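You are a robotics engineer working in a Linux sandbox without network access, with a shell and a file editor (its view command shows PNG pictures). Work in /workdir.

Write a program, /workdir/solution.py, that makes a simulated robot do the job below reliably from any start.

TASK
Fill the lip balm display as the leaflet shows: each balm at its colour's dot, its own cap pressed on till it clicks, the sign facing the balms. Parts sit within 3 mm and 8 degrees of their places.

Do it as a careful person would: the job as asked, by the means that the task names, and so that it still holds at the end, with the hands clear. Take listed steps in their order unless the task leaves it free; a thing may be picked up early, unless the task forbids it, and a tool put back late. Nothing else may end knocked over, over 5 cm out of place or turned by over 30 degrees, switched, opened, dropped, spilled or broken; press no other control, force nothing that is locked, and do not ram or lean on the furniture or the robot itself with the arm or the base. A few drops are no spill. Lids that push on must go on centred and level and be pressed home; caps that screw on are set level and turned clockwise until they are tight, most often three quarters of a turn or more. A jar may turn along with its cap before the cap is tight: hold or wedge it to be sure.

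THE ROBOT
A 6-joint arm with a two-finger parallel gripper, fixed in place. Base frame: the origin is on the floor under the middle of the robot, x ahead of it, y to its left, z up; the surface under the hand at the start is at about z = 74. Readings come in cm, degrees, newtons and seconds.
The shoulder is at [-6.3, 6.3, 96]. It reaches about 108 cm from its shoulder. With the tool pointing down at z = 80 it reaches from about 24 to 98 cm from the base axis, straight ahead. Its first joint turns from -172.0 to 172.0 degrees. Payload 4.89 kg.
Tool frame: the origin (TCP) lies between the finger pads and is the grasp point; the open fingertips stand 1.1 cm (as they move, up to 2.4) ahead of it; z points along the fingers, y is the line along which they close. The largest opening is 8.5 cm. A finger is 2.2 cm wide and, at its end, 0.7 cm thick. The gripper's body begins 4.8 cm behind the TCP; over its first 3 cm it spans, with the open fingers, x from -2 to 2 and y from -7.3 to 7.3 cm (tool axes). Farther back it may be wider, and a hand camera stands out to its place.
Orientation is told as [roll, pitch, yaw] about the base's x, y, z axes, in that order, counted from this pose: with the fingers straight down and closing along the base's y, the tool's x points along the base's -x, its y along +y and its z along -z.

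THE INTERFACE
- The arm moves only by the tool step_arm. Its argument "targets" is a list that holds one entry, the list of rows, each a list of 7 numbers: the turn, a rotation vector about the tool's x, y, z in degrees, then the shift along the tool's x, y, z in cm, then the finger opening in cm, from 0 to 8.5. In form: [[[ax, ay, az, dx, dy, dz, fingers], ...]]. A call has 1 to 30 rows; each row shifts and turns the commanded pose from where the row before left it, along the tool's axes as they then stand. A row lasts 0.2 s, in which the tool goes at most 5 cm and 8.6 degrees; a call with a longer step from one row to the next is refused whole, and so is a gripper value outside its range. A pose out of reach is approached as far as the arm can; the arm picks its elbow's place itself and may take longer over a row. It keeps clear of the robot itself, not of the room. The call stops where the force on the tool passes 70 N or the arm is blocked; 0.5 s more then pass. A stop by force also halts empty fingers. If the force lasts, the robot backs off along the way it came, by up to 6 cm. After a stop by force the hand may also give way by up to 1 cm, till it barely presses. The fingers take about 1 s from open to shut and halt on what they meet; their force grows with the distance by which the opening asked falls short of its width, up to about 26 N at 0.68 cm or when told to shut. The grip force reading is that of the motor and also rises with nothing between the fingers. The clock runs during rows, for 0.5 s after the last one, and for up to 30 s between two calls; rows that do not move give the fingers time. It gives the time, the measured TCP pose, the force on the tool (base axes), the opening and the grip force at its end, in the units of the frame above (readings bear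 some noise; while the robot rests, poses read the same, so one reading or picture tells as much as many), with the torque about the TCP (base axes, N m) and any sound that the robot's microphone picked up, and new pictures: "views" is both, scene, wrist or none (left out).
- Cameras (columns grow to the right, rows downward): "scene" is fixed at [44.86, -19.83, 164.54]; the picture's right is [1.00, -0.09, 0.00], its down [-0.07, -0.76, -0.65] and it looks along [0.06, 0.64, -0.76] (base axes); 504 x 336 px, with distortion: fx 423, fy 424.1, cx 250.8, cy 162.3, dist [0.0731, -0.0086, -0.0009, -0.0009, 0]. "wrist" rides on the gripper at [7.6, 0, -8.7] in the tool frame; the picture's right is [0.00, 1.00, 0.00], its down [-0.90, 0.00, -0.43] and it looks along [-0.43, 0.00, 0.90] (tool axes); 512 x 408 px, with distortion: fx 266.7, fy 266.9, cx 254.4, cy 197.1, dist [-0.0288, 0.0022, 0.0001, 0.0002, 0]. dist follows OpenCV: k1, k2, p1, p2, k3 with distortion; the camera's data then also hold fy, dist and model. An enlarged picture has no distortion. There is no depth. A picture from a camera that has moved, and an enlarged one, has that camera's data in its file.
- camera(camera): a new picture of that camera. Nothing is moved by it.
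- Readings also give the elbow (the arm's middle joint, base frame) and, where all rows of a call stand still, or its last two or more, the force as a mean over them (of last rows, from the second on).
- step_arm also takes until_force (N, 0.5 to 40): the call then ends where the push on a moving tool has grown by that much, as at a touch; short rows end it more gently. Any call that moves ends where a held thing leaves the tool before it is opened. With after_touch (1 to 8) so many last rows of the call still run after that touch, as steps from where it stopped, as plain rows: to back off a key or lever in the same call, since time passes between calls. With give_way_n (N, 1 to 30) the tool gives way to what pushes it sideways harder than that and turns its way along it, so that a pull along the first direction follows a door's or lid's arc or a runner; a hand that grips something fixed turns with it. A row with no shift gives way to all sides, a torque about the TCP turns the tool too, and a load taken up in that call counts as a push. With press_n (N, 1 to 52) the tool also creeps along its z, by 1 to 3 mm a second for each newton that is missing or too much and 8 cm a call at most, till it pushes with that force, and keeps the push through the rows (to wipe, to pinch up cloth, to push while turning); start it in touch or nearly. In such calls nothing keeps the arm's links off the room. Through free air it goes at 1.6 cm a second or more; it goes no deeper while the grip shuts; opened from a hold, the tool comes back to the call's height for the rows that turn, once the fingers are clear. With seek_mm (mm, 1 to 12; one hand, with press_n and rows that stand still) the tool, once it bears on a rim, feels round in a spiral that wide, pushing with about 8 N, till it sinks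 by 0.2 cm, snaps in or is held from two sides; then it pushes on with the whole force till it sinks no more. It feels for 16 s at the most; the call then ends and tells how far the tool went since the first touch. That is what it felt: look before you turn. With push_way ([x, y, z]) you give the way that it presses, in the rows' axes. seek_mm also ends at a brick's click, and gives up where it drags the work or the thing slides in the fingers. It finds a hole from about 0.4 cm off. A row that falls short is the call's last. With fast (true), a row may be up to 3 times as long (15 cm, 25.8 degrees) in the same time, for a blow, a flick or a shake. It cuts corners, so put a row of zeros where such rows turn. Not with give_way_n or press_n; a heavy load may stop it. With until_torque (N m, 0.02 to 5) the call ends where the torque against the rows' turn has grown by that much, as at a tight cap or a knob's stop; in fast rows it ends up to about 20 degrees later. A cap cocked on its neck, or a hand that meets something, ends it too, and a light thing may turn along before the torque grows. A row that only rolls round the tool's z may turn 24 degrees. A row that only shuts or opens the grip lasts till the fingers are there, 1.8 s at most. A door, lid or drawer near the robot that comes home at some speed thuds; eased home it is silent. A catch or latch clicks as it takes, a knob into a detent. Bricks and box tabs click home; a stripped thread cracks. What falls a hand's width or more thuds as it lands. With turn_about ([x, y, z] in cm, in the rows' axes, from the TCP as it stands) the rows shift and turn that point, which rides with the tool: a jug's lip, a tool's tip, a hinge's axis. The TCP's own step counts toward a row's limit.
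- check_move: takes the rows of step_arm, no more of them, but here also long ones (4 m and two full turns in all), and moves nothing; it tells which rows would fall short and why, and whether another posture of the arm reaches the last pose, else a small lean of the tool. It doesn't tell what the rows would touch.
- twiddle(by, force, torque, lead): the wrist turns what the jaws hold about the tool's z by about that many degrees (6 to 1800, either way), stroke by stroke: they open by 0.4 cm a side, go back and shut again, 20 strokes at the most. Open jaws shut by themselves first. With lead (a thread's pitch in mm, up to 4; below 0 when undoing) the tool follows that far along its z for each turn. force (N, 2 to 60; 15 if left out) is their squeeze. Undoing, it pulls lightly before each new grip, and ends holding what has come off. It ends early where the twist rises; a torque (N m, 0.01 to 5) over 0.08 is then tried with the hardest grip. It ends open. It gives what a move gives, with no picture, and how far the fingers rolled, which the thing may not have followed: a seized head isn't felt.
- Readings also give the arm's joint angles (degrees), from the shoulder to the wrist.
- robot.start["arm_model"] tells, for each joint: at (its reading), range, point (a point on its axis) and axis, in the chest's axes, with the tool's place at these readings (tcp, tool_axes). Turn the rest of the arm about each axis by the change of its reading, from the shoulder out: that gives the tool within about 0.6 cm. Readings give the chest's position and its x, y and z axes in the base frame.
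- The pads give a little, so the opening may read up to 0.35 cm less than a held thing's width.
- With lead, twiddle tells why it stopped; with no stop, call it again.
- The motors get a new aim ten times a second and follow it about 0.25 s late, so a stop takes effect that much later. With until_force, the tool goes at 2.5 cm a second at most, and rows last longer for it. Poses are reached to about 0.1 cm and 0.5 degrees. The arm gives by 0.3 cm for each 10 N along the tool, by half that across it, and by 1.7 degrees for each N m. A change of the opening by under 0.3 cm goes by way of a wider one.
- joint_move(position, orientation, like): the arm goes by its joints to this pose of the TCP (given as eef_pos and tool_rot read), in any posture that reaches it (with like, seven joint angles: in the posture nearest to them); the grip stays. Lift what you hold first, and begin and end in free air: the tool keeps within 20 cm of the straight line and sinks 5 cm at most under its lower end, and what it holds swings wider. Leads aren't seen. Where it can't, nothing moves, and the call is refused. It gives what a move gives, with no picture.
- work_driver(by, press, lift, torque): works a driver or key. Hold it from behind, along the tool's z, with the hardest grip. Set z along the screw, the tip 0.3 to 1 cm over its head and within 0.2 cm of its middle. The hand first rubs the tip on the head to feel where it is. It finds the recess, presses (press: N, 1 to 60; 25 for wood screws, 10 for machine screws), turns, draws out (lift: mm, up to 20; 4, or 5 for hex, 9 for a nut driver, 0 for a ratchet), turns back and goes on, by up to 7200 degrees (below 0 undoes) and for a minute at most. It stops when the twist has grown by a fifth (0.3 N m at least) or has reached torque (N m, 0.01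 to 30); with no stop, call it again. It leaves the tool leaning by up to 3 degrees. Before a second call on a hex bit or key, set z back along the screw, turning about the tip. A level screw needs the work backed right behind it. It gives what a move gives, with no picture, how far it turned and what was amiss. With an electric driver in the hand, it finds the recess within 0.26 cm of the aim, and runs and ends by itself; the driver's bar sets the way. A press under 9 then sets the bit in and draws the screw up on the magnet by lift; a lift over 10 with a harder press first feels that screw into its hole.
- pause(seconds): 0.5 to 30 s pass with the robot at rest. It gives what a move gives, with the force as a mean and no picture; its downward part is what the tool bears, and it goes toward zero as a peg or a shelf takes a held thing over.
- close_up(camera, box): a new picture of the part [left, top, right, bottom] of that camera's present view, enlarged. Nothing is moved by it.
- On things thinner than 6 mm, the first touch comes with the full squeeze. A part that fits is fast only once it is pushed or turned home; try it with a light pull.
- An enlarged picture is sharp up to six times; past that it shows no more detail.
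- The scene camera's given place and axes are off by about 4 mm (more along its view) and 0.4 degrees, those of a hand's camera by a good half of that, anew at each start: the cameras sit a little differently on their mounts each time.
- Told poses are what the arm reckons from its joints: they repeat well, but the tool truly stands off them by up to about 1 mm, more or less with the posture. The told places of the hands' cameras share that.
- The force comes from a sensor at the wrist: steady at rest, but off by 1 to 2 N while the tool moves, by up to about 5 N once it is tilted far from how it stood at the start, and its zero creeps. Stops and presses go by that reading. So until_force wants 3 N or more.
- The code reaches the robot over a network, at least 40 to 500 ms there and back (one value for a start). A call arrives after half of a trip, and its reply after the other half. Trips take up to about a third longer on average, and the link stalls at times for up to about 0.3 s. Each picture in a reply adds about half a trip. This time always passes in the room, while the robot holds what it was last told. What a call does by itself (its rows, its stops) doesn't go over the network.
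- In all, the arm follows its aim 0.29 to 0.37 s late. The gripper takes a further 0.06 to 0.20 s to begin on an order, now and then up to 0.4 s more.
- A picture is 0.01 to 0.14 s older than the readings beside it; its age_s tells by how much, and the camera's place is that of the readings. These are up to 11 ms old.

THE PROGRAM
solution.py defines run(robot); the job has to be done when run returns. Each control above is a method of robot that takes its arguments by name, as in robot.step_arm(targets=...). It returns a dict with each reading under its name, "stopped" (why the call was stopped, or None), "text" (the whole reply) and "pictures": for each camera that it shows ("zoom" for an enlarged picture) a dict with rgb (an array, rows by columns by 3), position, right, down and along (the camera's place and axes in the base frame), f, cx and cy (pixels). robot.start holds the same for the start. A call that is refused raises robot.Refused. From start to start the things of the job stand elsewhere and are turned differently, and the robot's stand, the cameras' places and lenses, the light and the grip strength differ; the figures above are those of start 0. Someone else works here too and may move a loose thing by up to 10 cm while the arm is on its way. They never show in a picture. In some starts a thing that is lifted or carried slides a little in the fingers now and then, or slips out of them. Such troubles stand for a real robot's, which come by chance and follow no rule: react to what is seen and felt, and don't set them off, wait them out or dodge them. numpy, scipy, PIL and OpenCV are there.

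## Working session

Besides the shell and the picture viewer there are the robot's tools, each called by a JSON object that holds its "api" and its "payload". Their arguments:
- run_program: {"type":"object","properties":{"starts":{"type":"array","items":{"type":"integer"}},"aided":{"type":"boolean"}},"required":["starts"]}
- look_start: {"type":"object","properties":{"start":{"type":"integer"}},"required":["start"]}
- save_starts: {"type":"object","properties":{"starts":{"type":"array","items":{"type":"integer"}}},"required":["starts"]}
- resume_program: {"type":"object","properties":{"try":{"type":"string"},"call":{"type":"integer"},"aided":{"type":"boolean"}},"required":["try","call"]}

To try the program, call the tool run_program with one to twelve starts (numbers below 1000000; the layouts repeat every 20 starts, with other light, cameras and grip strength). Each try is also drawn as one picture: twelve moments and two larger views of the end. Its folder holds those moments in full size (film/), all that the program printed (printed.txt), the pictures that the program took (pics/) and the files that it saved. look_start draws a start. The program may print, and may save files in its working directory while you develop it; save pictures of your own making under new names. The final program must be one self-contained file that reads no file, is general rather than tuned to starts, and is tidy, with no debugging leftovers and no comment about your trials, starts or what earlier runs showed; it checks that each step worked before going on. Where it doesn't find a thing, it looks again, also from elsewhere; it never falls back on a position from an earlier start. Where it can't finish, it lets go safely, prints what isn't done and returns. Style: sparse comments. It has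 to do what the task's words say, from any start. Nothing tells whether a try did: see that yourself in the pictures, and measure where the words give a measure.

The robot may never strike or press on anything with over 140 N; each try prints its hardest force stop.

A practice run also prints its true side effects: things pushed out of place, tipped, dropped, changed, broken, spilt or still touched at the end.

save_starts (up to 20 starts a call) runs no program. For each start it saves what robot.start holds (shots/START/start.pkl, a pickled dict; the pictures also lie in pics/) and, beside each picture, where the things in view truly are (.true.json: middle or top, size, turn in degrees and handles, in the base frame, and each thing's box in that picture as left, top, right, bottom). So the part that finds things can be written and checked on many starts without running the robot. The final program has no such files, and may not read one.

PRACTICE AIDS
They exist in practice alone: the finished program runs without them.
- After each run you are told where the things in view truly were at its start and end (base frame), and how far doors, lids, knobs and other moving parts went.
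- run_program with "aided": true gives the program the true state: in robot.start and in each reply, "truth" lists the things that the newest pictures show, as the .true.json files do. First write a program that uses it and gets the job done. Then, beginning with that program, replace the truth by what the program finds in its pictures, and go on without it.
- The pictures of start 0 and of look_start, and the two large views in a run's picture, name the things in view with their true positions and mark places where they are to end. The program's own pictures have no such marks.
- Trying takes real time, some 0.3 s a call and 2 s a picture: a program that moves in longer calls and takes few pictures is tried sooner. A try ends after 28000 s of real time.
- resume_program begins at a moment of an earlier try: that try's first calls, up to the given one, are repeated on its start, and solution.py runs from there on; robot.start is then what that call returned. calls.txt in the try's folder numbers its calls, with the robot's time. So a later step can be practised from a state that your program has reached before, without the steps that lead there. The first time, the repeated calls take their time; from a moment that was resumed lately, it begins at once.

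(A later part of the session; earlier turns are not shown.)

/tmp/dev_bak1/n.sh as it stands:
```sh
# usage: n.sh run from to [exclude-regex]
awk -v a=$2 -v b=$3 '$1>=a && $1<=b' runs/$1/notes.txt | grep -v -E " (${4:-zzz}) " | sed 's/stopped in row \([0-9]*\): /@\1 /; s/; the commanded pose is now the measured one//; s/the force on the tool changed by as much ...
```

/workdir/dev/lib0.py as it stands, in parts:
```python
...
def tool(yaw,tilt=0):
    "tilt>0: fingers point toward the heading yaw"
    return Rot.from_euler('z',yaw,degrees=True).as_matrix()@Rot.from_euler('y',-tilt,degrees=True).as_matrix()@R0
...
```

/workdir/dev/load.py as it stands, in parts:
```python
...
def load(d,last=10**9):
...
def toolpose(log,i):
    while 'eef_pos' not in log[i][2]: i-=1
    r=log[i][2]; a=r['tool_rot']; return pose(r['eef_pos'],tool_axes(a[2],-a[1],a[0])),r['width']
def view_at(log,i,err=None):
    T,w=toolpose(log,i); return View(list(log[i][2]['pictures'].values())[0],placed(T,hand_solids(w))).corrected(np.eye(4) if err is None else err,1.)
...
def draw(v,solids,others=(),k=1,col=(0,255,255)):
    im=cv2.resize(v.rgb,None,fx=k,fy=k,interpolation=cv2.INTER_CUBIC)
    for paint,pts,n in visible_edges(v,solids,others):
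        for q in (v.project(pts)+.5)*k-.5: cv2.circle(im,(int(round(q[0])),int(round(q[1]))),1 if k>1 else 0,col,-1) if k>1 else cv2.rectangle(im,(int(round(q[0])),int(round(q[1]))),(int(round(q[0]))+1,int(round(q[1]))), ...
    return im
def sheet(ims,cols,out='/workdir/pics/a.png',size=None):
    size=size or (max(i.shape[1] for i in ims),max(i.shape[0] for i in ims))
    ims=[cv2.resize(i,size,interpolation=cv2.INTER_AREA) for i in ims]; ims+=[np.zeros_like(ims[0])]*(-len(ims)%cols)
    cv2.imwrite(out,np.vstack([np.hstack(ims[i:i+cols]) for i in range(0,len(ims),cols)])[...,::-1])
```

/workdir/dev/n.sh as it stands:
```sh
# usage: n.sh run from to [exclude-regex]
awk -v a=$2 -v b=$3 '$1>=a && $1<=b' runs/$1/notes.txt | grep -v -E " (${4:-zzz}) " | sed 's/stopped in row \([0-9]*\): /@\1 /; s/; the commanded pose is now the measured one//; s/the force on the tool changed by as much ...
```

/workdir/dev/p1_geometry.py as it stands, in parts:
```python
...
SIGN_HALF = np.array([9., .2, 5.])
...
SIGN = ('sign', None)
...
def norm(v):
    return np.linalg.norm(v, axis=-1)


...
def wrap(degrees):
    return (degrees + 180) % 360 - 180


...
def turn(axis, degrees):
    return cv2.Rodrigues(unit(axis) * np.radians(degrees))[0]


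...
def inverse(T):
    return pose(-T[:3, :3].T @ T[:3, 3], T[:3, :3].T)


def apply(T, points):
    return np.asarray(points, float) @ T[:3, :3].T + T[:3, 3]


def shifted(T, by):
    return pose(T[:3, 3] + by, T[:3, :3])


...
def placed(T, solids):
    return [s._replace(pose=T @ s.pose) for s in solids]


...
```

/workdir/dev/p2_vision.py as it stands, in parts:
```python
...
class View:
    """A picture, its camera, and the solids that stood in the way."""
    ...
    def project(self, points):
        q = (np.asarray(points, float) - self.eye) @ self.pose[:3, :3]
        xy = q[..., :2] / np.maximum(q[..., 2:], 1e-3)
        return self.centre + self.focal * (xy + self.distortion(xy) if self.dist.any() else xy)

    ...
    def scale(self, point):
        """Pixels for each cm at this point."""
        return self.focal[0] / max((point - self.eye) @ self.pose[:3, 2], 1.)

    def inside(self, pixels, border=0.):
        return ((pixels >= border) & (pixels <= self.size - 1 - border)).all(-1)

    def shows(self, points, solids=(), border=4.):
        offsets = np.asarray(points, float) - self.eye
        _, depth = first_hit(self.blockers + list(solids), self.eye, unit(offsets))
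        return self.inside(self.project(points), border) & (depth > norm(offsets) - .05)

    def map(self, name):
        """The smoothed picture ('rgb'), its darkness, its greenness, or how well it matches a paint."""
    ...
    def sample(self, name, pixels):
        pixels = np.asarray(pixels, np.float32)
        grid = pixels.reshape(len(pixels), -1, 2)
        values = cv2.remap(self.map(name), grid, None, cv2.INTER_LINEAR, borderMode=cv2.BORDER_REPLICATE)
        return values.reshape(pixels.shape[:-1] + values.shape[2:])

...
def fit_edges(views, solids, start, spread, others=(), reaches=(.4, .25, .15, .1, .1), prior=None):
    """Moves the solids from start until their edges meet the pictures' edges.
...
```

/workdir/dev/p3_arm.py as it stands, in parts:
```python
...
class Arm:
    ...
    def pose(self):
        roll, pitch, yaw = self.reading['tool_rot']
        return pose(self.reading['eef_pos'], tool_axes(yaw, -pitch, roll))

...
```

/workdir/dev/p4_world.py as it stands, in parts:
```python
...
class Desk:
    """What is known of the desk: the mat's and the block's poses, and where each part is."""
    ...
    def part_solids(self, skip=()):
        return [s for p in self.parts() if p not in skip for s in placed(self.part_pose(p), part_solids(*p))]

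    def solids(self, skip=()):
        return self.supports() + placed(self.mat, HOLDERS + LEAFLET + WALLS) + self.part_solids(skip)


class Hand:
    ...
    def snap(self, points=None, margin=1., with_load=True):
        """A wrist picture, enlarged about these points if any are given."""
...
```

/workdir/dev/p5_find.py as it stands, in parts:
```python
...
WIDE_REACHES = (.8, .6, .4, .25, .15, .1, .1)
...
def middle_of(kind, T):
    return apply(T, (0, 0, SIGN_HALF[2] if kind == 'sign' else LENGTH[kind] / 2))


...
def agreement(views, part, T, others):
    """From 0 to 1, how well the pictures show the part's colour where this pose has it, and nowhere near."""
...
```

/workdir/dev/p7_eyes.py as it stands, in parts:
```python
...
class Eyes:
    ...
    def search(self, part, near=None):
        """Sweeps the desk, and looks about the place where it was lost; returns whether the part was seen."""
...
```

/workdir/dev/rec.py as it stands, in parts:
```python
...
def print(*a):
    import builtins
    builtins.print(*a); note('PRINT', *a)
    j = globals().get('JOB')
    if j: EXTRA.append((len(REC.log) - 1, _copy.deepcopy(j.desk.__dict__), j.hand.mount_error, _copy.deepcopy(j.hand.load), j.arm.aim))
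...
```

View /workdir/pics/a.png

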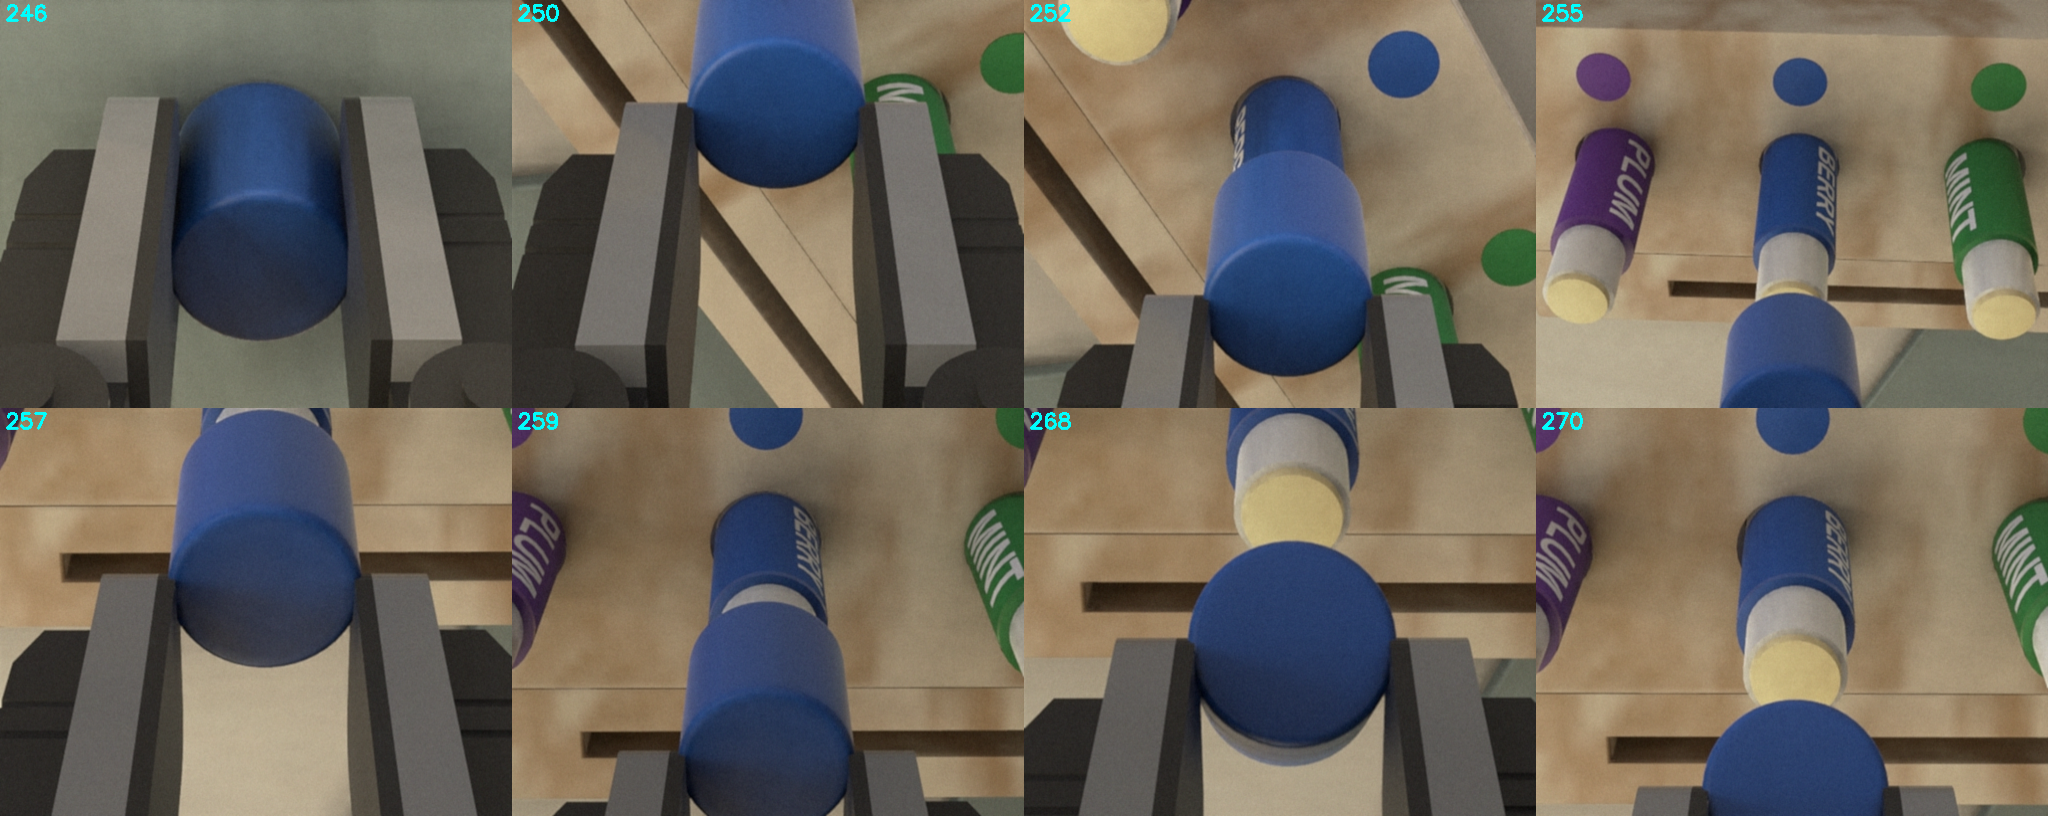

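```bash
cd /workdir; cat dev/t12.py | head -30; cat > dev/t21.py <<'E'
exec(open('/workdir/dev/load.py').read())
def note(*a): pass
log,ex=load('runs/016_start82')
i0,desk,err,load_,aim=ex[0]
print(i0,load_[1].round(2))
part=load_[0]; ims=[]
d=Desk(); d.__dict__.update(desk)
for i in (246,250,257,268):
    v=view_at(log,i,err); tool,w=toolpose(log,i)
    held=load_[1].copy(); held[2,3]=2.74
    T=tool@held; others=d.part_solids(); shape=part_solids(*part); out=[]
    for s in (0,.35,.7,1.1,1.45,1.8,2.2):
        f=fit_edges([v],shape,shifted(T,-s*Z),np.r_[.03,.05,.4,.3,1,.01],others,(.25,.15,.1,.08,.08))
        print(i,s,(inverse(T)@f.pose)[:3,3].round(2),round(f.share,2),f.count,round(agreement([v],part,f.pose,others),2))
        if s in (0,1.1) : ims.append(draw(v,placed(f.pose,shape),others))
sheet(ims,4,size=(512,408))
E
python3 dev/t21.py
```

```text
exec(open('/workdir/dev/load.py').read())
np.set_printoptions(precision=2,suppress=True,linewidth=200)
def note(*a): print('  note',*[np.round(x,2) if isinstance(x,(float,np.ndarray)) else x for x in a])
class R: pass
def job_at(d,k):
    log,ex=load('runs/'+d); i,dd,err,ld,aim=ex[k]
    r=R(); r.start=log[0][2]; job=Job(r); job.desk.__dict__.update(dd); job.hand.mount_error=err; job.hand.load=ld; job.arm.aim=aim
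    j=i
    while 'eef_pos' not in log[j][2]: j-=1
    job.arm.reading=log[j][2]; job.arm.opening=log[j][1]['targets'][0][-1][6]
    return job,log,i
def true_of(log,i,name):
    for j in range(i,-1,-1):
        for t in log[j][2].get('truth') or []:
            if name in t['name'] and log[j][2]['pictures']: return j,t['centre'],t['yaw'],t['tilt']
265 [[-1.    0.   -0.02  0.1 ]
 [-0.    1.    0.   -0.1 ]
 [ 0.02  0.   -1.    5.03]
 [ 0.    0.    0.    1.  ]]
246 0 [0.   0.04 0.09] 0.48 25 0.72
246 0.35 [0.01 0.03 0.07] 0.52 27 0.72
246 0.7 [ 0.02 -0.   -0.71] 0.02 41 0.57
246 1.1 [ 0.03 -0.02 -1.05] 0.09 43 0.46
246 1.45 [ 0.04 -0.02 -1.45] 0.09 45 0.33
246 1.8 [ 0.05 -0.06 -1.78] 0.14 42 0.27
246 2.2 [ 0.06 -0.07 -2.2 ] 0.07 41 0.21
250 0 [-0.    0.01 -0.04] 0.03 29 0.19
250 0.35 [-0.02 -0.   -0.35] 0.02 40 0.26
250 0.7 [-0.03  0.02 -0.7 ] 0.07 41 0.32
250 1.1 [-0.05  0.01 -1.2 ] 0.2 44 0.43
250 1.45 [-0.07 -0.01 -1.7 ] 0.33 42 0.67
250 1.8 [-0.08  0.01 -2.27] 0.66 41 0.81
250 2.2 [-0.09  0.02 -2.25] 0.61 41 0.81
257 0 [-0.    0.   -0.02] 0.05 19 0.09
257 0.35 [-0.01 -0.03 -0.63] 0.02 40 0.15
257 0.7 [-0.01 -0.02 -0.84] 0.07 41 0.18
257 1.1 [-0.01 -0.06 -1.06] 0.05 41 0.2
257 1.45 [-0.01 -0.02 -1.53] 0.2 46 0.29
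257 1.8 [-0.01 -0.01 -2.01] 0.25 51 0.38
257 2.2 [-0.01 -0.01 -2.18] 0.24 51 0.43
268 0 [-0.    0.01 -0.08] 0.08 26 0.29
268 0.35 [-0.01 -0.01 -0.4 ] 0.03 29 0.35
268 0.7 [-0.02 -0.01 -0.94] 0.12 33 0.46
268 1.1 [-0.02 -0.02 -1.02] 0.11 36 0.46
268 1.45 [-0.03 -0.04 -1.25] 0.05 40 0.53
268 1.8 [-0.04 -0.06 -1.99] 0.04 48 0.6
268 2.2 [-0.04 -0.1  -2.37] 0.08 51 0.53
```

View /workdir/pics/a.png

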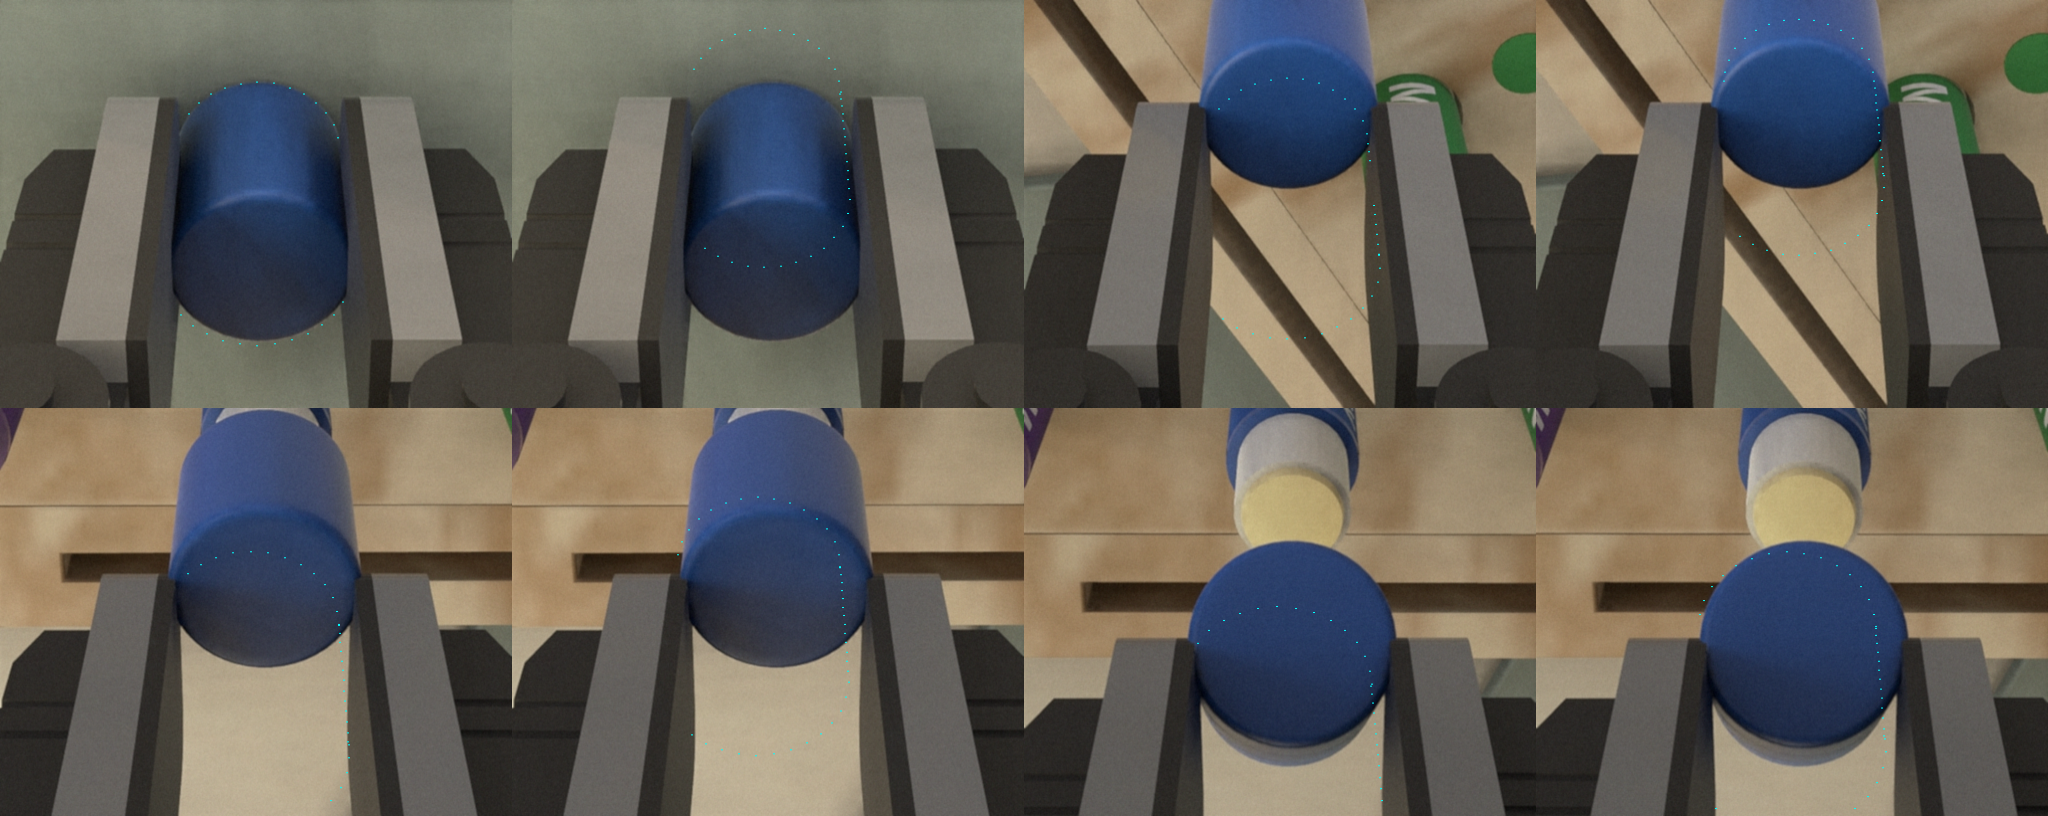

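```bash
cd /workdir; cat > dev/t22.py <<'E'
import glob,re,numpy as np
rows=[]
for f in sorted(glob.glob('runs/01[2-6]*/notes.txt')):
    part=None; prev=''
    for l in open(f):
        w=l.split()
        if len(w)<3: continue
        if w[2]=='grasp': part=w[3][1:]+' '+w[4][:-1]
        if w[2]=='load' and prev!='gripped':
            v=[float(x) for x in re.search(r'\[(.*?)\]',l).group(1).split()]
            rows.append((f[5:16],w[0],part,float(w[3]),int(w[4]),v))
        prev=w[2]
print(len(rows))
for k in ('balm','cap','sign'):
    r=[x for x in rows if x[2].startswith(k)]; s=np.array([x[3] for x in r])
    print(k,len(r),np.percentile(s,[1,2,5,10,25,50]).round(2))
    for x in r:
        if x[3]<.33 or np.linalg.norm(x[5])>.3: print('  ',x)
E
python3 dev/t22.py
```

```text
626
balm 231 [0.24 0.3  0.35 0.41 0.53 0.65]
   ('012_start28', '133', 'balm blue', 0.29, 51, [0.0, -0.03, -0.01])
   ('012_start36', '126', 'balm blue', 0.31, 51, [0.0, -0.0, 0.05])
   ('012_start37', '91', 'balm green', 0.06, 52, [-0.05, -0.03, -0.81])
   ('012_start37', '99', 'balm green', 0.17, 47, [0.0, 0.08, -0.06])
   ('013_start40', '112', 'balm blue', 0.44, 48, [-0.06, -0.03, -1.24])
   ('013_start40', '115', 'balm blue', 0.73, 71, [-0.03, -0.01, -1.41])
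   ('013_start40', '236', 'balm red', 0.58, 59, [-0.05, -0.05, -1.74])
   ('013_start40', '240', 'balm red', 0.59, 74, [-0.03, 0.02, -1.13])
   ('014_start33', '195', 'balm blue', 0.3, 44, [0.0, 0.0, -0.02])
   ('014_start44', '299', 'balm blue', 0.25, 51, [0.0, -0.02, -0.12])
   ('014_start46', '133', 'balm green', 0.71, 51, [-0.01, -0.03, -1.54])
   ('014_start49', '245', 'balm yellow', 0.78, 60, [-0.06, 0.05, -1.78])
   ('016_start69', '104', 'balm blue', 0.24, 50, [-0.01, -0.05, -0.03])
cap 364 [0.33 0.39 0.54 0.65 0.69 0.82]
   ('012_start25', '406', 'cap blue', 0.29, 24, [0.01, -0.03, 0.01])
   ('012_start32', '360', 'cap blue', 0.69, 32, [-0.0, -0.02, -1.01])
   ('016_start65', '173', 'cap yellow', 0.97, 32, [-0.0, 0.01, -1.25])
   ('016_start82', '250', 'cap blue', 0.18, 34, [-0.05, -0.0, -1.12])
   ('016_start82', '257', 'cap blue', 0.29, 51, [-0.01, -0.06, -1.09])
   ('016_start82', '268', 'cap blue', 0.15, 53, [-0.0, 0.02, -0.12])
sign 31 [0.92 0.93 0.96 1.   1.   1.  ]
   ('012_start35', '631', 'sign None', 1.0, 35, [-0.01, 0.03, -0.54])
   ('012_start36', '622', 'sign None', 1.0, 34, [-0.01, -0.03, 0.3])
   ('013_start33', '320', 'sign None', 1.0, 34, [-0.0, -0.02, -0.68])
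   ('013_start40', '642', 'sign None', 1.0, 34, [0.02, -0.02, -0.38])
   ('013_start44', '327', 'sign None', 1.0, 34, [0.02, 0.03, -0.43])
   ('013_start47', '386', 'sign None', 0.91, 34, [-0.02, 0.01, 0.51])
   ('013_start55', '320', 'sign None', 1.0, 34, [-0.0, 0.0, -0.32])
   ('014_start33', '627', 'sign None', 1.0, 34, [0.02, -0.05, -0.56])
   ('014_start49', '571', 'sign None', 1.0, 34, [0.02, -0.04, -0.4])
   ('014_start55', '557', 'sign None', 0.97, 34, [-0.02, 0.02, -0.43])
```

```bash
cd /workdir; sh dev/n.sh 013_start40 104 126 "TRACE|block"; echo; sh dev/n.sh 013_start40 228 250 "TRACE|block"; echo; sh dev/n.sh 012_start37 86 112 "TRACE|block"; echo;  sh dev/n.sh 016_start65 168 182 "TRACE|block"; echo; sh dev/n.sh 014_start49 240 256 "TRACE|block"; python3 - <<'E'
exec(open('/workdir/dev/load.py').read())
log,ex=load('runs/016_start82')
for i in range(244,272):
    r=log[i][2]
    t=[(t['centre'],t['tilt']) for t in r.get('truth') or [] if t['name']=='blue balm cap']
    if 'eef_pos' in r: print(i,r['eef_pos'],r['tool_rot'],r['width'])
    if t and r['pictures']:
        T,w=toolpose(log,i); print('   truth in tool',apply(inverse(T),t[0][0]).round(2),t[0][1])
E
```

```text
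105 t211 load 0.35 46 -0.00 [0.00 0.01 -0.01] [0.04 0.00 -0.00]
106 t211 line up 0.16 -0.09 -0.00 -0.07
107 t213 INJECT drop (balm blue) [56.73 45.07 85.50]
109 t217 PRINT setback: injected drop
112 t220 load 0.44 48 0.01 [-0.06 -0.03 -1.24] [0.03 -0.16 0.00]
113 t220 line up 2.60 0.06 -0.14 0.07
115 t222 load 0.73 71 0.01 [-0.03 -0.01 -1.41] [-0.12 -0.09 0.00]
116 t222 line up 0.76 0.04 -0.11 -1.39
118 t225 feel False [0.14 0.03 0.41] [0.00 -0.30 0.30]
119 t227 feel True [0.11 0.03 -1.19] [0.40 -0.10 0.50]
120 t244 sought 1.55 None [-0.20 0.32 -0.00]
120 t244 seated 1.55 [1.25 0.12 7.53] ()
121 t247 PRINT setback: the blue balm does not go home
124 t250 load 0.45 74 0.00 [-0.00 -0.05 -0.06] [0.02 0.19 0.00]
125 t250 line up 2.29 0.16 -0.04 -0.30

229 t457 load 0.61 46 -0.00 [-0.01 -0.03 0.06] [0.16 -0.05 -0.00]
230 t457 line up 0.63 -0.14 0.10 0.08
231 t459 INJECT drop (balm red) [48.20 32.56 83.59]
233 t462 PRINT setback: injected drop
236 t466 load 0.58 59 -0.01 [-0.05 -0.05 -1.74] [0.02 -0.01 0.00]
240 t469 load 0.59 74 -0.02 [-0.03 0.02 -1.13] [-0.12 0.42 -0.00]
241 t469 line up 0.59 -0.09 -0.01 -1.18
243 t472 feel False [0.13 0.11 -0.03] [0.50 -0.40 -0.30]
244 t477 feel False [0.13 0.06 0.06] [0.00 -0.60 -0.20]
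245 t480 feel True [0.20 0.07 -0.94] [0.70 -0.30 0.30]
245 t480 seated 0.24 [0.70 -0.30 0.30] ()
249 t485 fitted (balm red) 0.75 [0.00 -0.02 0.00] 1.18

86 t149 INJECT drop (balm green) [39.87 47.84 85.70]
88 t152 PRINT setback: injected drop
91 t155 load 0.06 52 -0.00 [-0.05 -0.03 -0.81] [0.01 -0.02 0.00]
92 t155 line up 0.67 -0.35 -0.10 0.62
94 t157 feel True [-0.08 0.14 -1.45] [-0.50 -0.10 6.20]
95 t167 sought 1.95 @3 it sank and bears again, or is held from two sides [0.32 -0.27 -0.00]
95 t167 seated 1.95 [-0.59 0.46 7.16] ()
96 t169 PRINT setback: the green balm does not go home
99 t171 load 0.17 47 -0.01 [0.00 0.08 -0.06] [-0.07 0.05 -0.00]
100 t171 line up 0.37 -0.15 -0.20 0.49
102 t174 feel True [0.01 0.07 -1.88] [1.10 1.00 2.70]
103 t191 sought 3.85 chest axes: [[1.0, 0.0, 0.0001], [0.0, 1.0, 0.0001], [-0.0001, -0.0001, 1.0]] [-0.07 0.47 0.02]
103 t191 seated 3.85 [-0.01 0.84 8.01] ()
104 t194 PRINT setback: the green balm does not go home
107 t199 rest [30.00 -0.05 -0.00]
108 t200 feel True [0.20 0.03 -0.15] [-0.30 0.20 0.80]
112 t206 grasp (balm blue) [75.00 -0.00 0.00] 3.20

168 t338 gripped 1.71 [0.62 0.10 0.71]
169 t338 load 1.00 24 [0.01 0.02 0.01] 0.10
173 t347 load 0.97 32 [-0.00 0.01 -1.25] 0.11
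175 t347 fitted (balm yellow) 0.73 [-0.01 -0.06 0.01] 0.71
175 t347 line up 1.88 [-0.04 0.28 -1.36]
177 t351 feel False [-0.04 -0.01 0.06] [0.20 0.40 0.30]
178 t356 feel False [-0.03 0.02 0.19] [0.30 -0.20 0.80]
179 t360 feel True [-0.12 0.04 -1.06] [0.90 -0.80 2.30]
179 t360 seated -0.24 [0.90 -0.80 2.30] (snap)

240 t450 INJECT drop (balm yellow) [44.88 30.97 85.36]
242 t452 PRINT setback: injected drop
245 t455 load 0.78 60 0.01 [-0.06 0.05 -1.78] [0.06 -0.13 -0.00]
246 t455 line up 0.52 -0.11 0.03 -1.73
248 t458 feel False [0.03 0.08 -0.04] [-0.10 -0.30 0.50]
249 t463 feel True [0.03 -0.01 -0.56] [-0.30 -0.10 1.40]
250 t480 sought 0.73 None [-0.01 -0.01 -0.00]
251 t481 feel True [0.07 0.05 -1.44] [-0.40 0.60 0.80]
251 t481 seated 0.74 [-0.40 0.60 0.80] ()
255 t486 fitted (balm yellow) 0.74 [-0.02 0.05 0.01] 0.78
256 t487 grasp (cap orange) [15.00 -0.00 0.00] 3.30
244 [68.58, 33.18, 77.55] [0.7, 0.1, 30.1] 3.32
245 [68.58, 33.18, 77.56] [0.7, 0.1, 30.1] 1.72
   truth in tool [-0.03 -0.02  1.96] 0
247 [68.59, 33.19, 82.06] [0.7, 0.1, 30.1] 1.72
248 [50.26, 38.04, 89.13] [1.1, -3.8, 38.2] 1.72
249 [50.15, 38.05, 86.28] [1.0, -3.8, 38.2] 1.72
   truth in tool [ 0.99 -0.    3.02] 3
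   truth in tool [ 0.99 -0.    3.02] 3
   truth in tool [ 0.99 -0.    3.02] 3
253 [50.19, 38.05, 89.98] [1.0, -3.8, 38.2] 1.72
254 [47.1, 39.72, 89.97] [-0.1, -19.2, -21.7] 1.72
   truth in tool [0.95 0.02 3.03] 18
256 [50.34, 38.08, 87.14] [2.9, -1.7, -21.8] 1.72
   truth in tool [0.97 0.06 3.02] 3
   truth in tool [0.97 0.06 3.02] 3
   truth in tool [0.97 0.06 3.02] 3
260 [50.22, 38.33, 87.81] [2.8, -1.7, -21.8] 1.72
261 [50.24, 38.31, 87.41] [2.8, -1.7, -21.8] 1.72
262 [50.3, 38.32, 86.03] [2.8, -1.7, -21.8] 1.72
263 [50.41, 38.43, 85.9] [2.8, -1.7, -21.8] 1.72
264 [50.34, 38.47, 85.09] [2.8, -1.7, -21.8] 1.72
265 [50.08, 38.35, 87.79] [2.8, -1.7, -21.8] 1.72
266 [50.07, 38.35, 88.06] [2.8, -1.7, -21.8] 1.72
267 [50.08, 38.26, 88.27] [2.3, -2.5, -21.8] 1.72
   truth in tool [0.47 0.   2.85] 43
   truth in tool [0.47 0.   2.85] 43
   truth in tool [0.47 0.   2.85] 43
271 [50.19, 38.45, 88.27] [2.3, -2.4, -21.8] 1.72
```

```bash
cd /workdir; cat dev/slides.py; cat > dev/t23.py <<'E'
exec(open('/workdir/dev/load.py').read())
import re
n=0
for d in sorted(glob.glob('runs/0*')):
    if not os.path.exists(d+'/notes.txt') or not os.path.exists(d+'/log.pkl'): continue
    log,ex=pickle.load(open(d+'/log.pkl','rb')); part=None; prev=''; first=None; inj=False
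    for l in open(d+'/notes.txt'):
        w=l.split()
        if len(w)<3 or not w[0].isdigit(): continue
        if w[2]=='grasp': part=(w[3][1:],w[4][:-1])
        if w[2]=='INJECT' and w[3]=='drop': first=None
        if w[2]=='load' and part:
            i=int(w[0]); name={'balm':'%s lip balm','cap':'%s balm cap','sign':'header sign%.0s'}[part[0]]%part[1]
            t=[t for t in log[i][2].get('truth') or [] if t['name']==name]
            T,_=toolpose(log,i); p=apply(inverse(T),t[0]['centre']) if t else None
            if prev=='gripped': first=p
            elif first is not None and p is not None:
                n+=1
                if norm(p-first)>.3: print(d,i,part,(p-first).round(2),'tilt',t[0]['tilt'],l.split('load')[1].strip()[:40])
                first=None
        prev=w[2]
print(n)
E
python3 dev/t23.py; grep -h -A12 "grasp (sign" runs/01[2-4]*/notes.txt | grep -E "sought|seated" | cut -c1-100
```

```text
exec(open('/workdir/dev/load.py').read())
# true pose of the held thing in the tool frame, at each picture
for d in sys.argv[1:]:
    log,ex=pickle.load(open(f'runs/{d}/log.pkl','rb')); print(d); last=None; line=''
    for i,(n,kw,r,dt) in enumerate(log):
        if 'held thing' in str(r.get('stopped')): 
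            T,w=toolpose(log,i); line+=' DROP@%d z%.0f'%(i,T[2,3])
        if not r.get('truth') or not r['pictures']: continue
        T,w=toolpose(log,i)
        if w>2.1 or w<.2: 
            if last is not None: print(line)
            last=None; line=''; continue
        c=[(norm(middle:=apply(inverse(T),t['centre'])),t,middle) for t in r['truth'] if ('sign' in t['name'])==(w<1) and 'block' not in t['name']]
        if not c: continue
        _,t,m=min(c,key=lambda c:c[0])
        s=' %d:(%.1f %.1f %.1f t%d/%.0f)'%(i,*m,t['tilt'],angle(T[:3,2],-Z))
        if last is None: line=t['name'][:14]+s; last=m
        elif norm(m-last)>.17: line+=s+"*"; last=m
    print(line)
runs/008_start0 322 ('cap', 'green') [-0.03 -0.06  0.79] tilt 3 0.46 26 0.00 [-0.30 0.04 -0.08] [-0.01 0
runs/009_start27 363 ('sign', 'None') [-0.07  0.02  0.63] tilt 1 1.00 34 0.01 [0.02 0.05 -0.82] [-0.13 0.
runs/012_start32 360 ('cap', 'blue') [-0.01 -0.01  0.94] tilt 0 0.69 32 0.01 [-0.00 -0.02 -1.01] [-0.00 
runs/012_start32 483 ('sign', 'None') [-0.03 -0.03  0.38] tilt 0 1.00 34 -0.00 [0.01 -0.02 -0.29] [0.07 0
runs/013_start44 327 ('sign', 'None') [0.05 0.04 0.68] tilt 0 1.00 34 -0.00 [0.02 0.03 -0.43] [-0.07 0
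runs/016_start65 173 ('cap', 'yellow') [-0.    0.04  1.1 ] tilt 2 0.97 32 [-0.00 0.01 -1.25] 0.11
runs/016_start82 250 ('cap', 'blue') [1.02 0.01 1.06] tilt 3 0.18 34 [-0.05 -0.00 -1.12] 0.01
628
358 t727 seated -0.58 [0.80 0.20 0.30] ()
488 t878 seated 0.02 [0.70 1.00 1.30] ()
636 t1319 seated -0.62 [-0.90 -0.50 3.60] ()
492 t956 seated 0.03 [0.40 0.40 1.00] ()
465 t944 sought -0.18 stopped in row 3: it sank and bears again, or is held from two sides; the comm
466 t946 seated -0.18 [-0.30 0.10 -0.60] ()
325 t584 seated -0.77 [0.60 0.30 2.30] ()
647 t1245 seated -0.38 [0.10 -0.80 1.10] ()
332 t619 seated 0.28 [-0.30 -1.00 0.90] ()
546 t1079 seated 0.17 [0.00 -0.40 0.40] ()
629 t1307 sought -0.04 stopped in row 3: it sank and bears again, or is held from two sides; the com
630 t1309 seated -0.04 [-0.20 -0.10 -0.80] ()
522 t1020 seated 0.37 [0.30 0.10 0.20] ()
576 t1043 seated -0.29 [-0.40 0.50 0.50] ()
562 t1096 seated -0.53 [-0.50 0.60 1.20] ()
```

```bash
cd /workdir; cat > dev/t24.py <<'E'
exec(open('/workdir/dev/load.py').read())
def note(*a): pass
ims=[]
for d in sorted(glob.glob('runs/016*')):
    log,ex=load(d); S=pickle.load(open(d+'/snap.pkl','rb'))['sign0']; mat=S['desk']['mat']; out=[]
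    for i,l in enumerate(log):
        if i and 'wrist' in l[2]['pictures']:
            v=view_at(log,i,S['err']); xs=np.arange(-55,56,2.); ys=np.arange(-42,-28,.1)
            P=apply(mat,np.stack(np.broadcast_arrays(xs[:,None],ys,0.),-1)); ok=v.shows(P).all(1)
            if ok.sum()>3:
                g=norm(np.gradient(v.sample('rgb',v.project(P)),axis=1))[ok]; y=ys[g.argmax(1)]
                out.append('%d:x%.0f..%.0f y%.2f(%.2f)'%(i,xs[ok][0],xs[ok][-1],np.median(y),np.median(abs(y-np.median(y)))))
                if len(out)==1: ims.append(v.rgb)
    print(d[-2:],apply(inverse(mat),(0,0,74)).round(1),' '.join(out[:5]))
sheet(ims,4,size=(400,320))
E
python3 dev/t24.py
```

```text
64 [ -7.  -63.2  -0. ] 
65 [ -2.2 -78.5  -0. ] 
69 [-11.8 -68.2  -0. ] 
71 [-12.2 -78.4   0. ] 
75 [  3.2 -73.1   0. ] 
76 [-11.9 -68.4   0.1] 
77 [ -1.8 -73.6  -0. ] 
78 [ -6.8 -78.5  -0.1] 
80 [ -2.2 -78.5   0. ] 
81 [ -1.9 -68.4  -0. ] 
82 [ -7.1 -78.4  -0.1] 
86 [-12.3 -68.5  -0. ] Traceback (most recent call last):
  File "/workdir/dev/t24.py", line 15, in <module>
    sheet(ims,4,size=(400,320))
    ~~~~~^^^^^^^^^^^^^^^^^^^^^^
  File "<string>", line 29, in sheet
IndexError: list index out of range
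```

```bash
cd /workdir; cat > dev/t24.py <<'E'
exec(open('/workdir/dev/load.py').read())
def note(*a): pass
ims=[]
for d in sorted(glob.glob('runs/016*')):
    log,ex=load(d); S=pickle.load(open(d+'/snap.pkl','rb'))['sign0']; mat=S['desk']['mat']
    v=View(log[0][2]['pictures']['scene']); xs=np.arange(-65,66,.25); ys=np.arange(-60,25,.25)
    P=apply(mat,np.stack(np.broadcast_arrays(xs[None],ys[::-1,None],0.),-1)); im=(v.sample('rgb',v.project(P))*255).astype(np.uint8)*v.inside(v.project(P))[...,None].astype(np.uint8)
    def px(x,y): return int((x+65)*4),int((25-y)*4)
    for x in range(-60,61,10): cv2.circle(im,px(x,-35.5),1,(255,0,0),-1)
    r=apply(inverse(mat),(0,0,74)); cv2.putText(im,'%s %.0f %.0f'%(d[-2:],r[0],r[1]),(5,20),0,.7,(0,255,255),2)
    ims.append(im)
sheet(ims,3)
E
python3 dev/t24.py
```

```text
(no output)
```

View /workdir/pics/a.png

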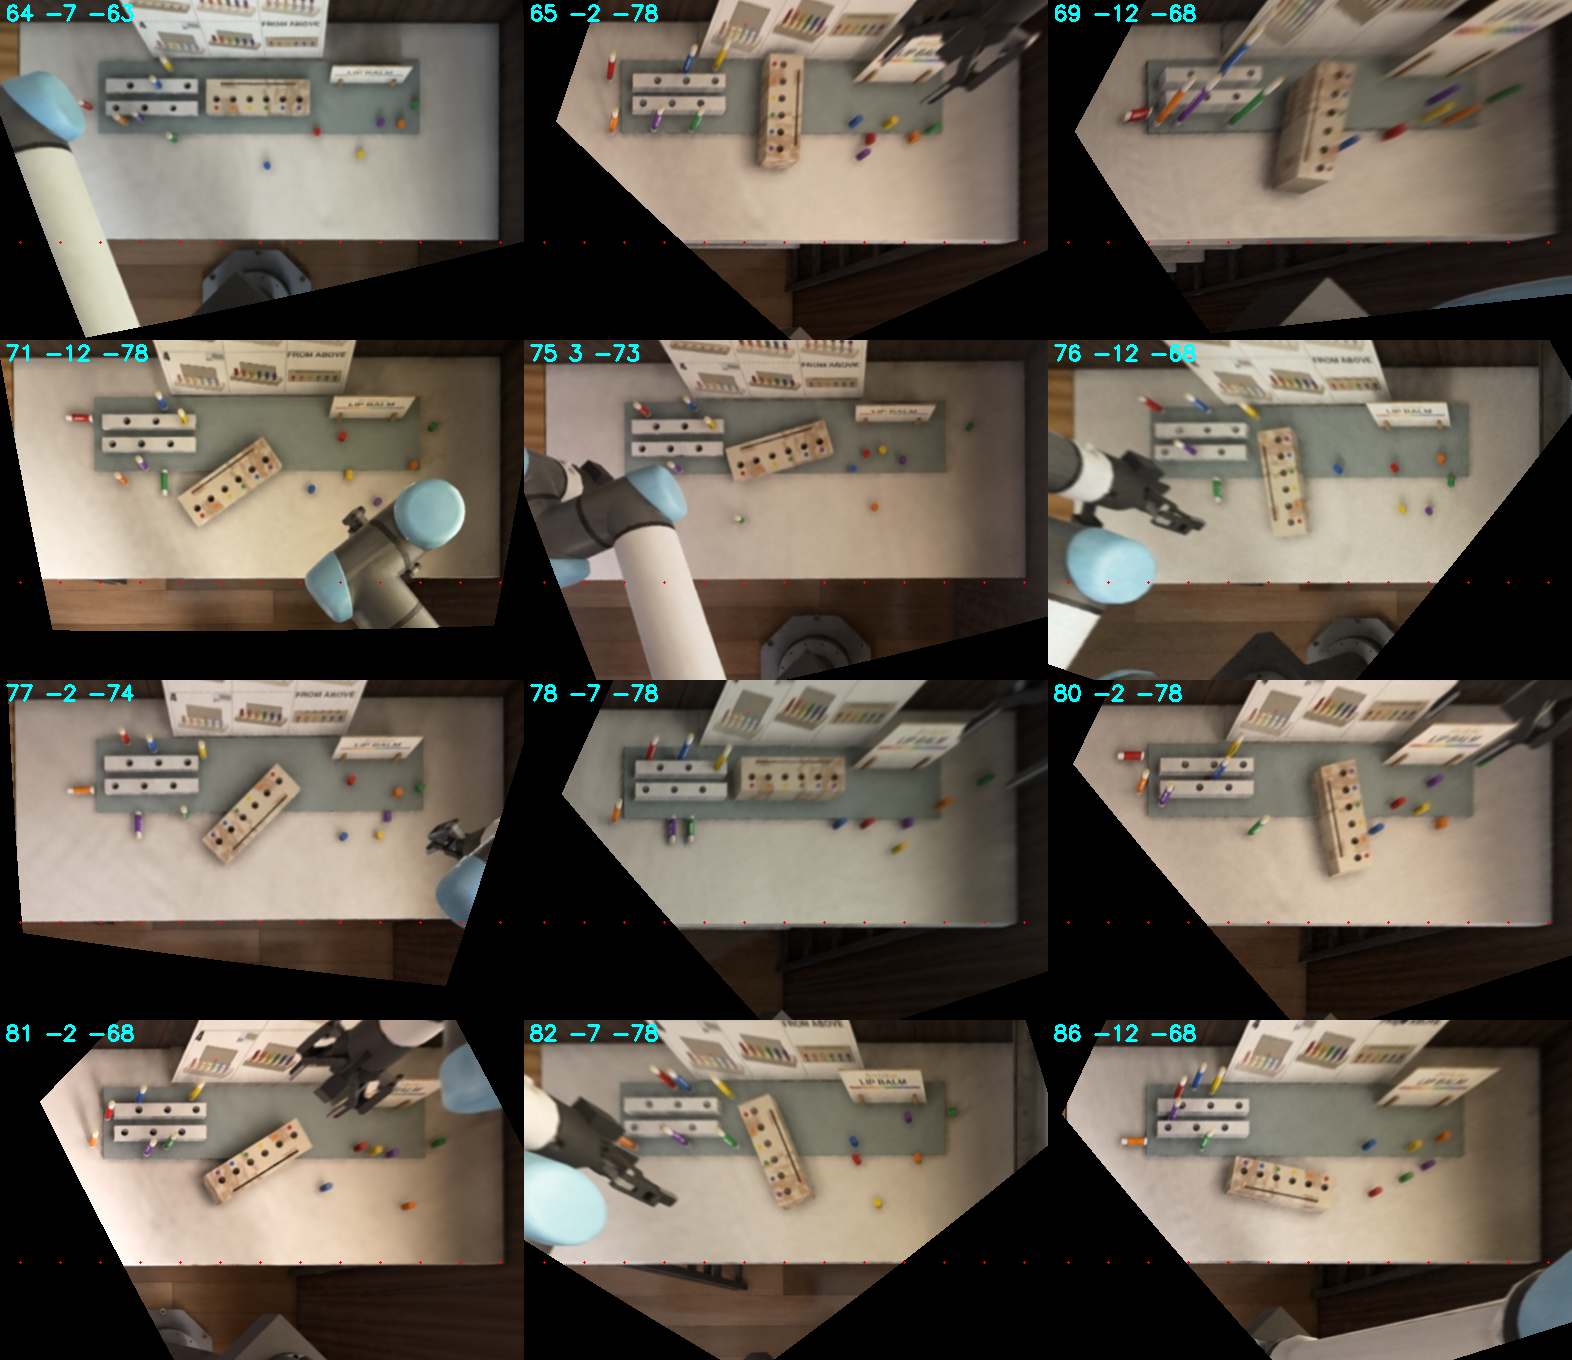

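```bash
cd /workdir; cat > dev/s1.py <<'E'
SIGN_CORNERS = np.array([(-9., 0, -5), (9, 0, -5), (9, 0, 5), (-9, 0, 5)])
SIGN_FLIPS = [pose(5 * Z) @ pose(axes=turn(axis, by)) @ pose(-5 * Z) for axis, by in ((X, 0), (X, 180), (Y, 180), (Z, 180))]


def edge_distances(view):
    """For eight directions, each pixel's distance from the nearest edge that runs that way."""
    dy, dx = np.gradient(view.map('rgb'), axis=(0, 1))
    ways = np.degrees(np.arctan2(2 * (dx * dy).sum(-1), (dx * dx - dy * dy).sum(-1))) + 180
    edges = cv2.Canny(np.uint8(np.clip(view.map('rgb'), 0, 1) ** .6 * 255), 20, 45) > 0
    return np.array([cv2.distanceTransform(np.uint8(~edges | (abs(wrap(ways - 45 * k)) > 40)), cv2.DIST_L2, 3)
                     for k in range(8)])


def guess_sign(views, place, count=150000):
    """Poses near this place on the desk whose outline lies on edges; many are tried, and the best refined."""
    rng, tables = np.random.default_rng(0), [edge_distances(view) for view in views]
    angles = np.column_stack([rng.choice((0, 0, 90), count) + rng.normal(0, 5, count),
                              np.where(rng.random(count) < .3, 90, rng.uniform(0, 90, count)), rng.uniform(0, 360, count)])
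    turns = Rotation.from_euler('yxz', angles, degrees=True)
    lifts = abs(turns.as_matrix()[:, 2]) @ SIGN_HALF + rng.choice((.3, .3, 2, 3.5), count)
    middles = place + np.column_stack([rng.normal(0, 7, (count, 2)), lifts])
    for reach in (2, 1.6, 1.2, .9, .7, .5, .4, .3):
        corners = middles[:, None] + SIGN_CORNERS @ turns.as_matrix().transpose(0, 2, 1)
        costs = 0
        for view, table in zip(views, tables):
            starts = view.project(corners).astype(np.float32)
            sides = np.roll(starts, 1, 1) - starts
            ways = np.rint(np.arctan2(sides[..., 1], sides[..., 0]) * 8 / np.pi).astype(int) % 8
            for share in (.06, .28, .5, .72, .94):
                x, y = np.clip(starts + share * sides + .5, 0, view.size - 1).astype(int).T
                costs = costs + np.minimum(table[ways.T, y, x], reach * view.scale(place)).sum(0)
        order = np.argsort(costs)[:20000]
        cells = np.column_stack([middles[order] // 2, abs(turns[order].as_matrix()[:, :, 1]) // .35])
        best = order[np.sort(np.unique(cells, axis=0, return_index=True)[1])][:int(200 * reach)]
        parents = np.tile(best, 60)
        noise = rng.normal(0, .3 * reach, (len(parents), 6)) * (np.arange(len(parents)) >= len(best))[:, None]
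        middles, turns = middles[parents] + noise[:, :3], Rotation.from_rotvec(noise[:, 3:] / 7) * turns[parents]
    return [pose(middle, axes) @ pose(-SIGN_HALF[2] * Z) for middle, axes in zip(middles[:8], turns[:8].as_matrix())]
E
cat > dev/t25.py <<'E'
exec(open('/workdir/dev/load.py').read())
exec(open('/workdir/dev/s1.py').read())
def note(*a): pass
ims=[]
for st in sys.argv[1:]:
    d='runs/016_start'+st
    log,ex=load(d); S=pickle.load(open(d+'/snap.pkl','rb'))['sign1']; desk=Desk(); desk.__dict__.update(S['desk'])
    place=np.r_[S['lost'][SIGN][:2],desk.height]
    views=[view_at(log,i,S['err']) for i in range(S['call'],len(log)) if 'wrist' in log[i][2]['pictures']]
    views=[v for v in views if v.inside(v.project(place),40)][:3]
    tr=[t for l in log[S['call']:] for t in l[2].get('truth') or [] if t['name']=='header sign'][-1]
    t0=time.time(); G=guess_sign(views,place); t1=time.time()
    others=desk.solids()[2:]
    fits=[fit_edges(views,part_solids(*SIGN),T,np.array([1,1,1,8,8,8.]),others,WIDE_REACHES[1:]) for T in G]
    print(st,len(views),'%.1fs %.1fs'%(t1-t0,time.time()-t1),tr['centre'],tr['tilt'],' '.join('%.1f>%.1f(%.2f/%d)'%(norm(middle_of('sign',T)-tr['centre']),norm(middle_of('sign',f.pose)-tr['centre']),f.share,f.count) for T,f in zip(G,fits)))
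    b=max(fits,key=lambda f:f.share)
    ims+=[draw(v,placed(b.pose,part_solids(*SIGN)),others,col=(255,0,255)) for v in views[:2]]
sheet(ims,4,size=(480,382))
E
python3 dev/t25.py 77 80 69 75 81 82
```

```text
77 3 1.7s 0.9s [61.1, 21.8, 74.6] 92 0.3>0.1(0.94/361) 22.8>22.7(0.70/152) 22.8>22.9(0.78/155) 23.6>23.5(0.67/228) 22.7>22.8(0.76/154) 22.1>22.3(0.83/172) 23.5>23.7(0.82/155) 24.8>25.1(0.78/195)
80 3 1.6s 0.9s [69.5, 28.7, 74.8] 90 0.4>0.1(0.99/354) 1.2>0.9(0.72/350) 21.3>21.8(0.73/230) 21.9>21.8(0.73/230) 19.8>19.5(0.67/230) 20.8>21.6(0.79/169) 7.3>7.5(0.42/307) 22.0>21.8(0.73/230)
69 2 1.2s 0.6s [45.5, 34.3, 81.6] 36 16.7>16.4(0.97/235) 16.1>16.0(0.97/240) 13.3>13.5(0.85/235) 15.6>15.7(0.91/186) 16.0>16.5(0.97/234) 17.6>17.3(0.56/160) 13.2>14.8(0.96/225) 15.6>15.7(0.91/190)
75 2 1.3s 0.5s [58.5, 51.6, 77.1] 117 16.5>16.2(0.78/107) 15.8>16.2(0.84/62) 11.6>11.6(0.74/70) 8.3>8.0(0.84/64) 17.1>17.1(0.93/165) 16.6>16.4(0.77/71) 9.3>9.2(0.60/67) 13.6>13.6(0.72/71)
81 2 1.3s 0.6s [70.7, 31.7, 81.3] 11 18.8>18.7(0.60/163) 19.1>19.1(0.64/162) 17.2>17.0(0.42/226) 19.1>19.1(0.68/160) 19.2>19.2(0.65/164) 19.1>19.0(0.61/159) 18.9>19.3(0.33/145) 3.8>4.0(0.57/138)
82 2 1.1s 0.6s [56.1, 42.5, 80.8] 3 12.6>12.9(0.93/189) 11.8>11.7(0.94/157) 11.8>11.8(0.94/158) 11.2>11.7(0.96/166) 11.9>11.8(0.93/132) 11.5>11.5(0.95/164) 12.6>13.4(0.97/181) 13.8>14.2(0.92/95)
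```

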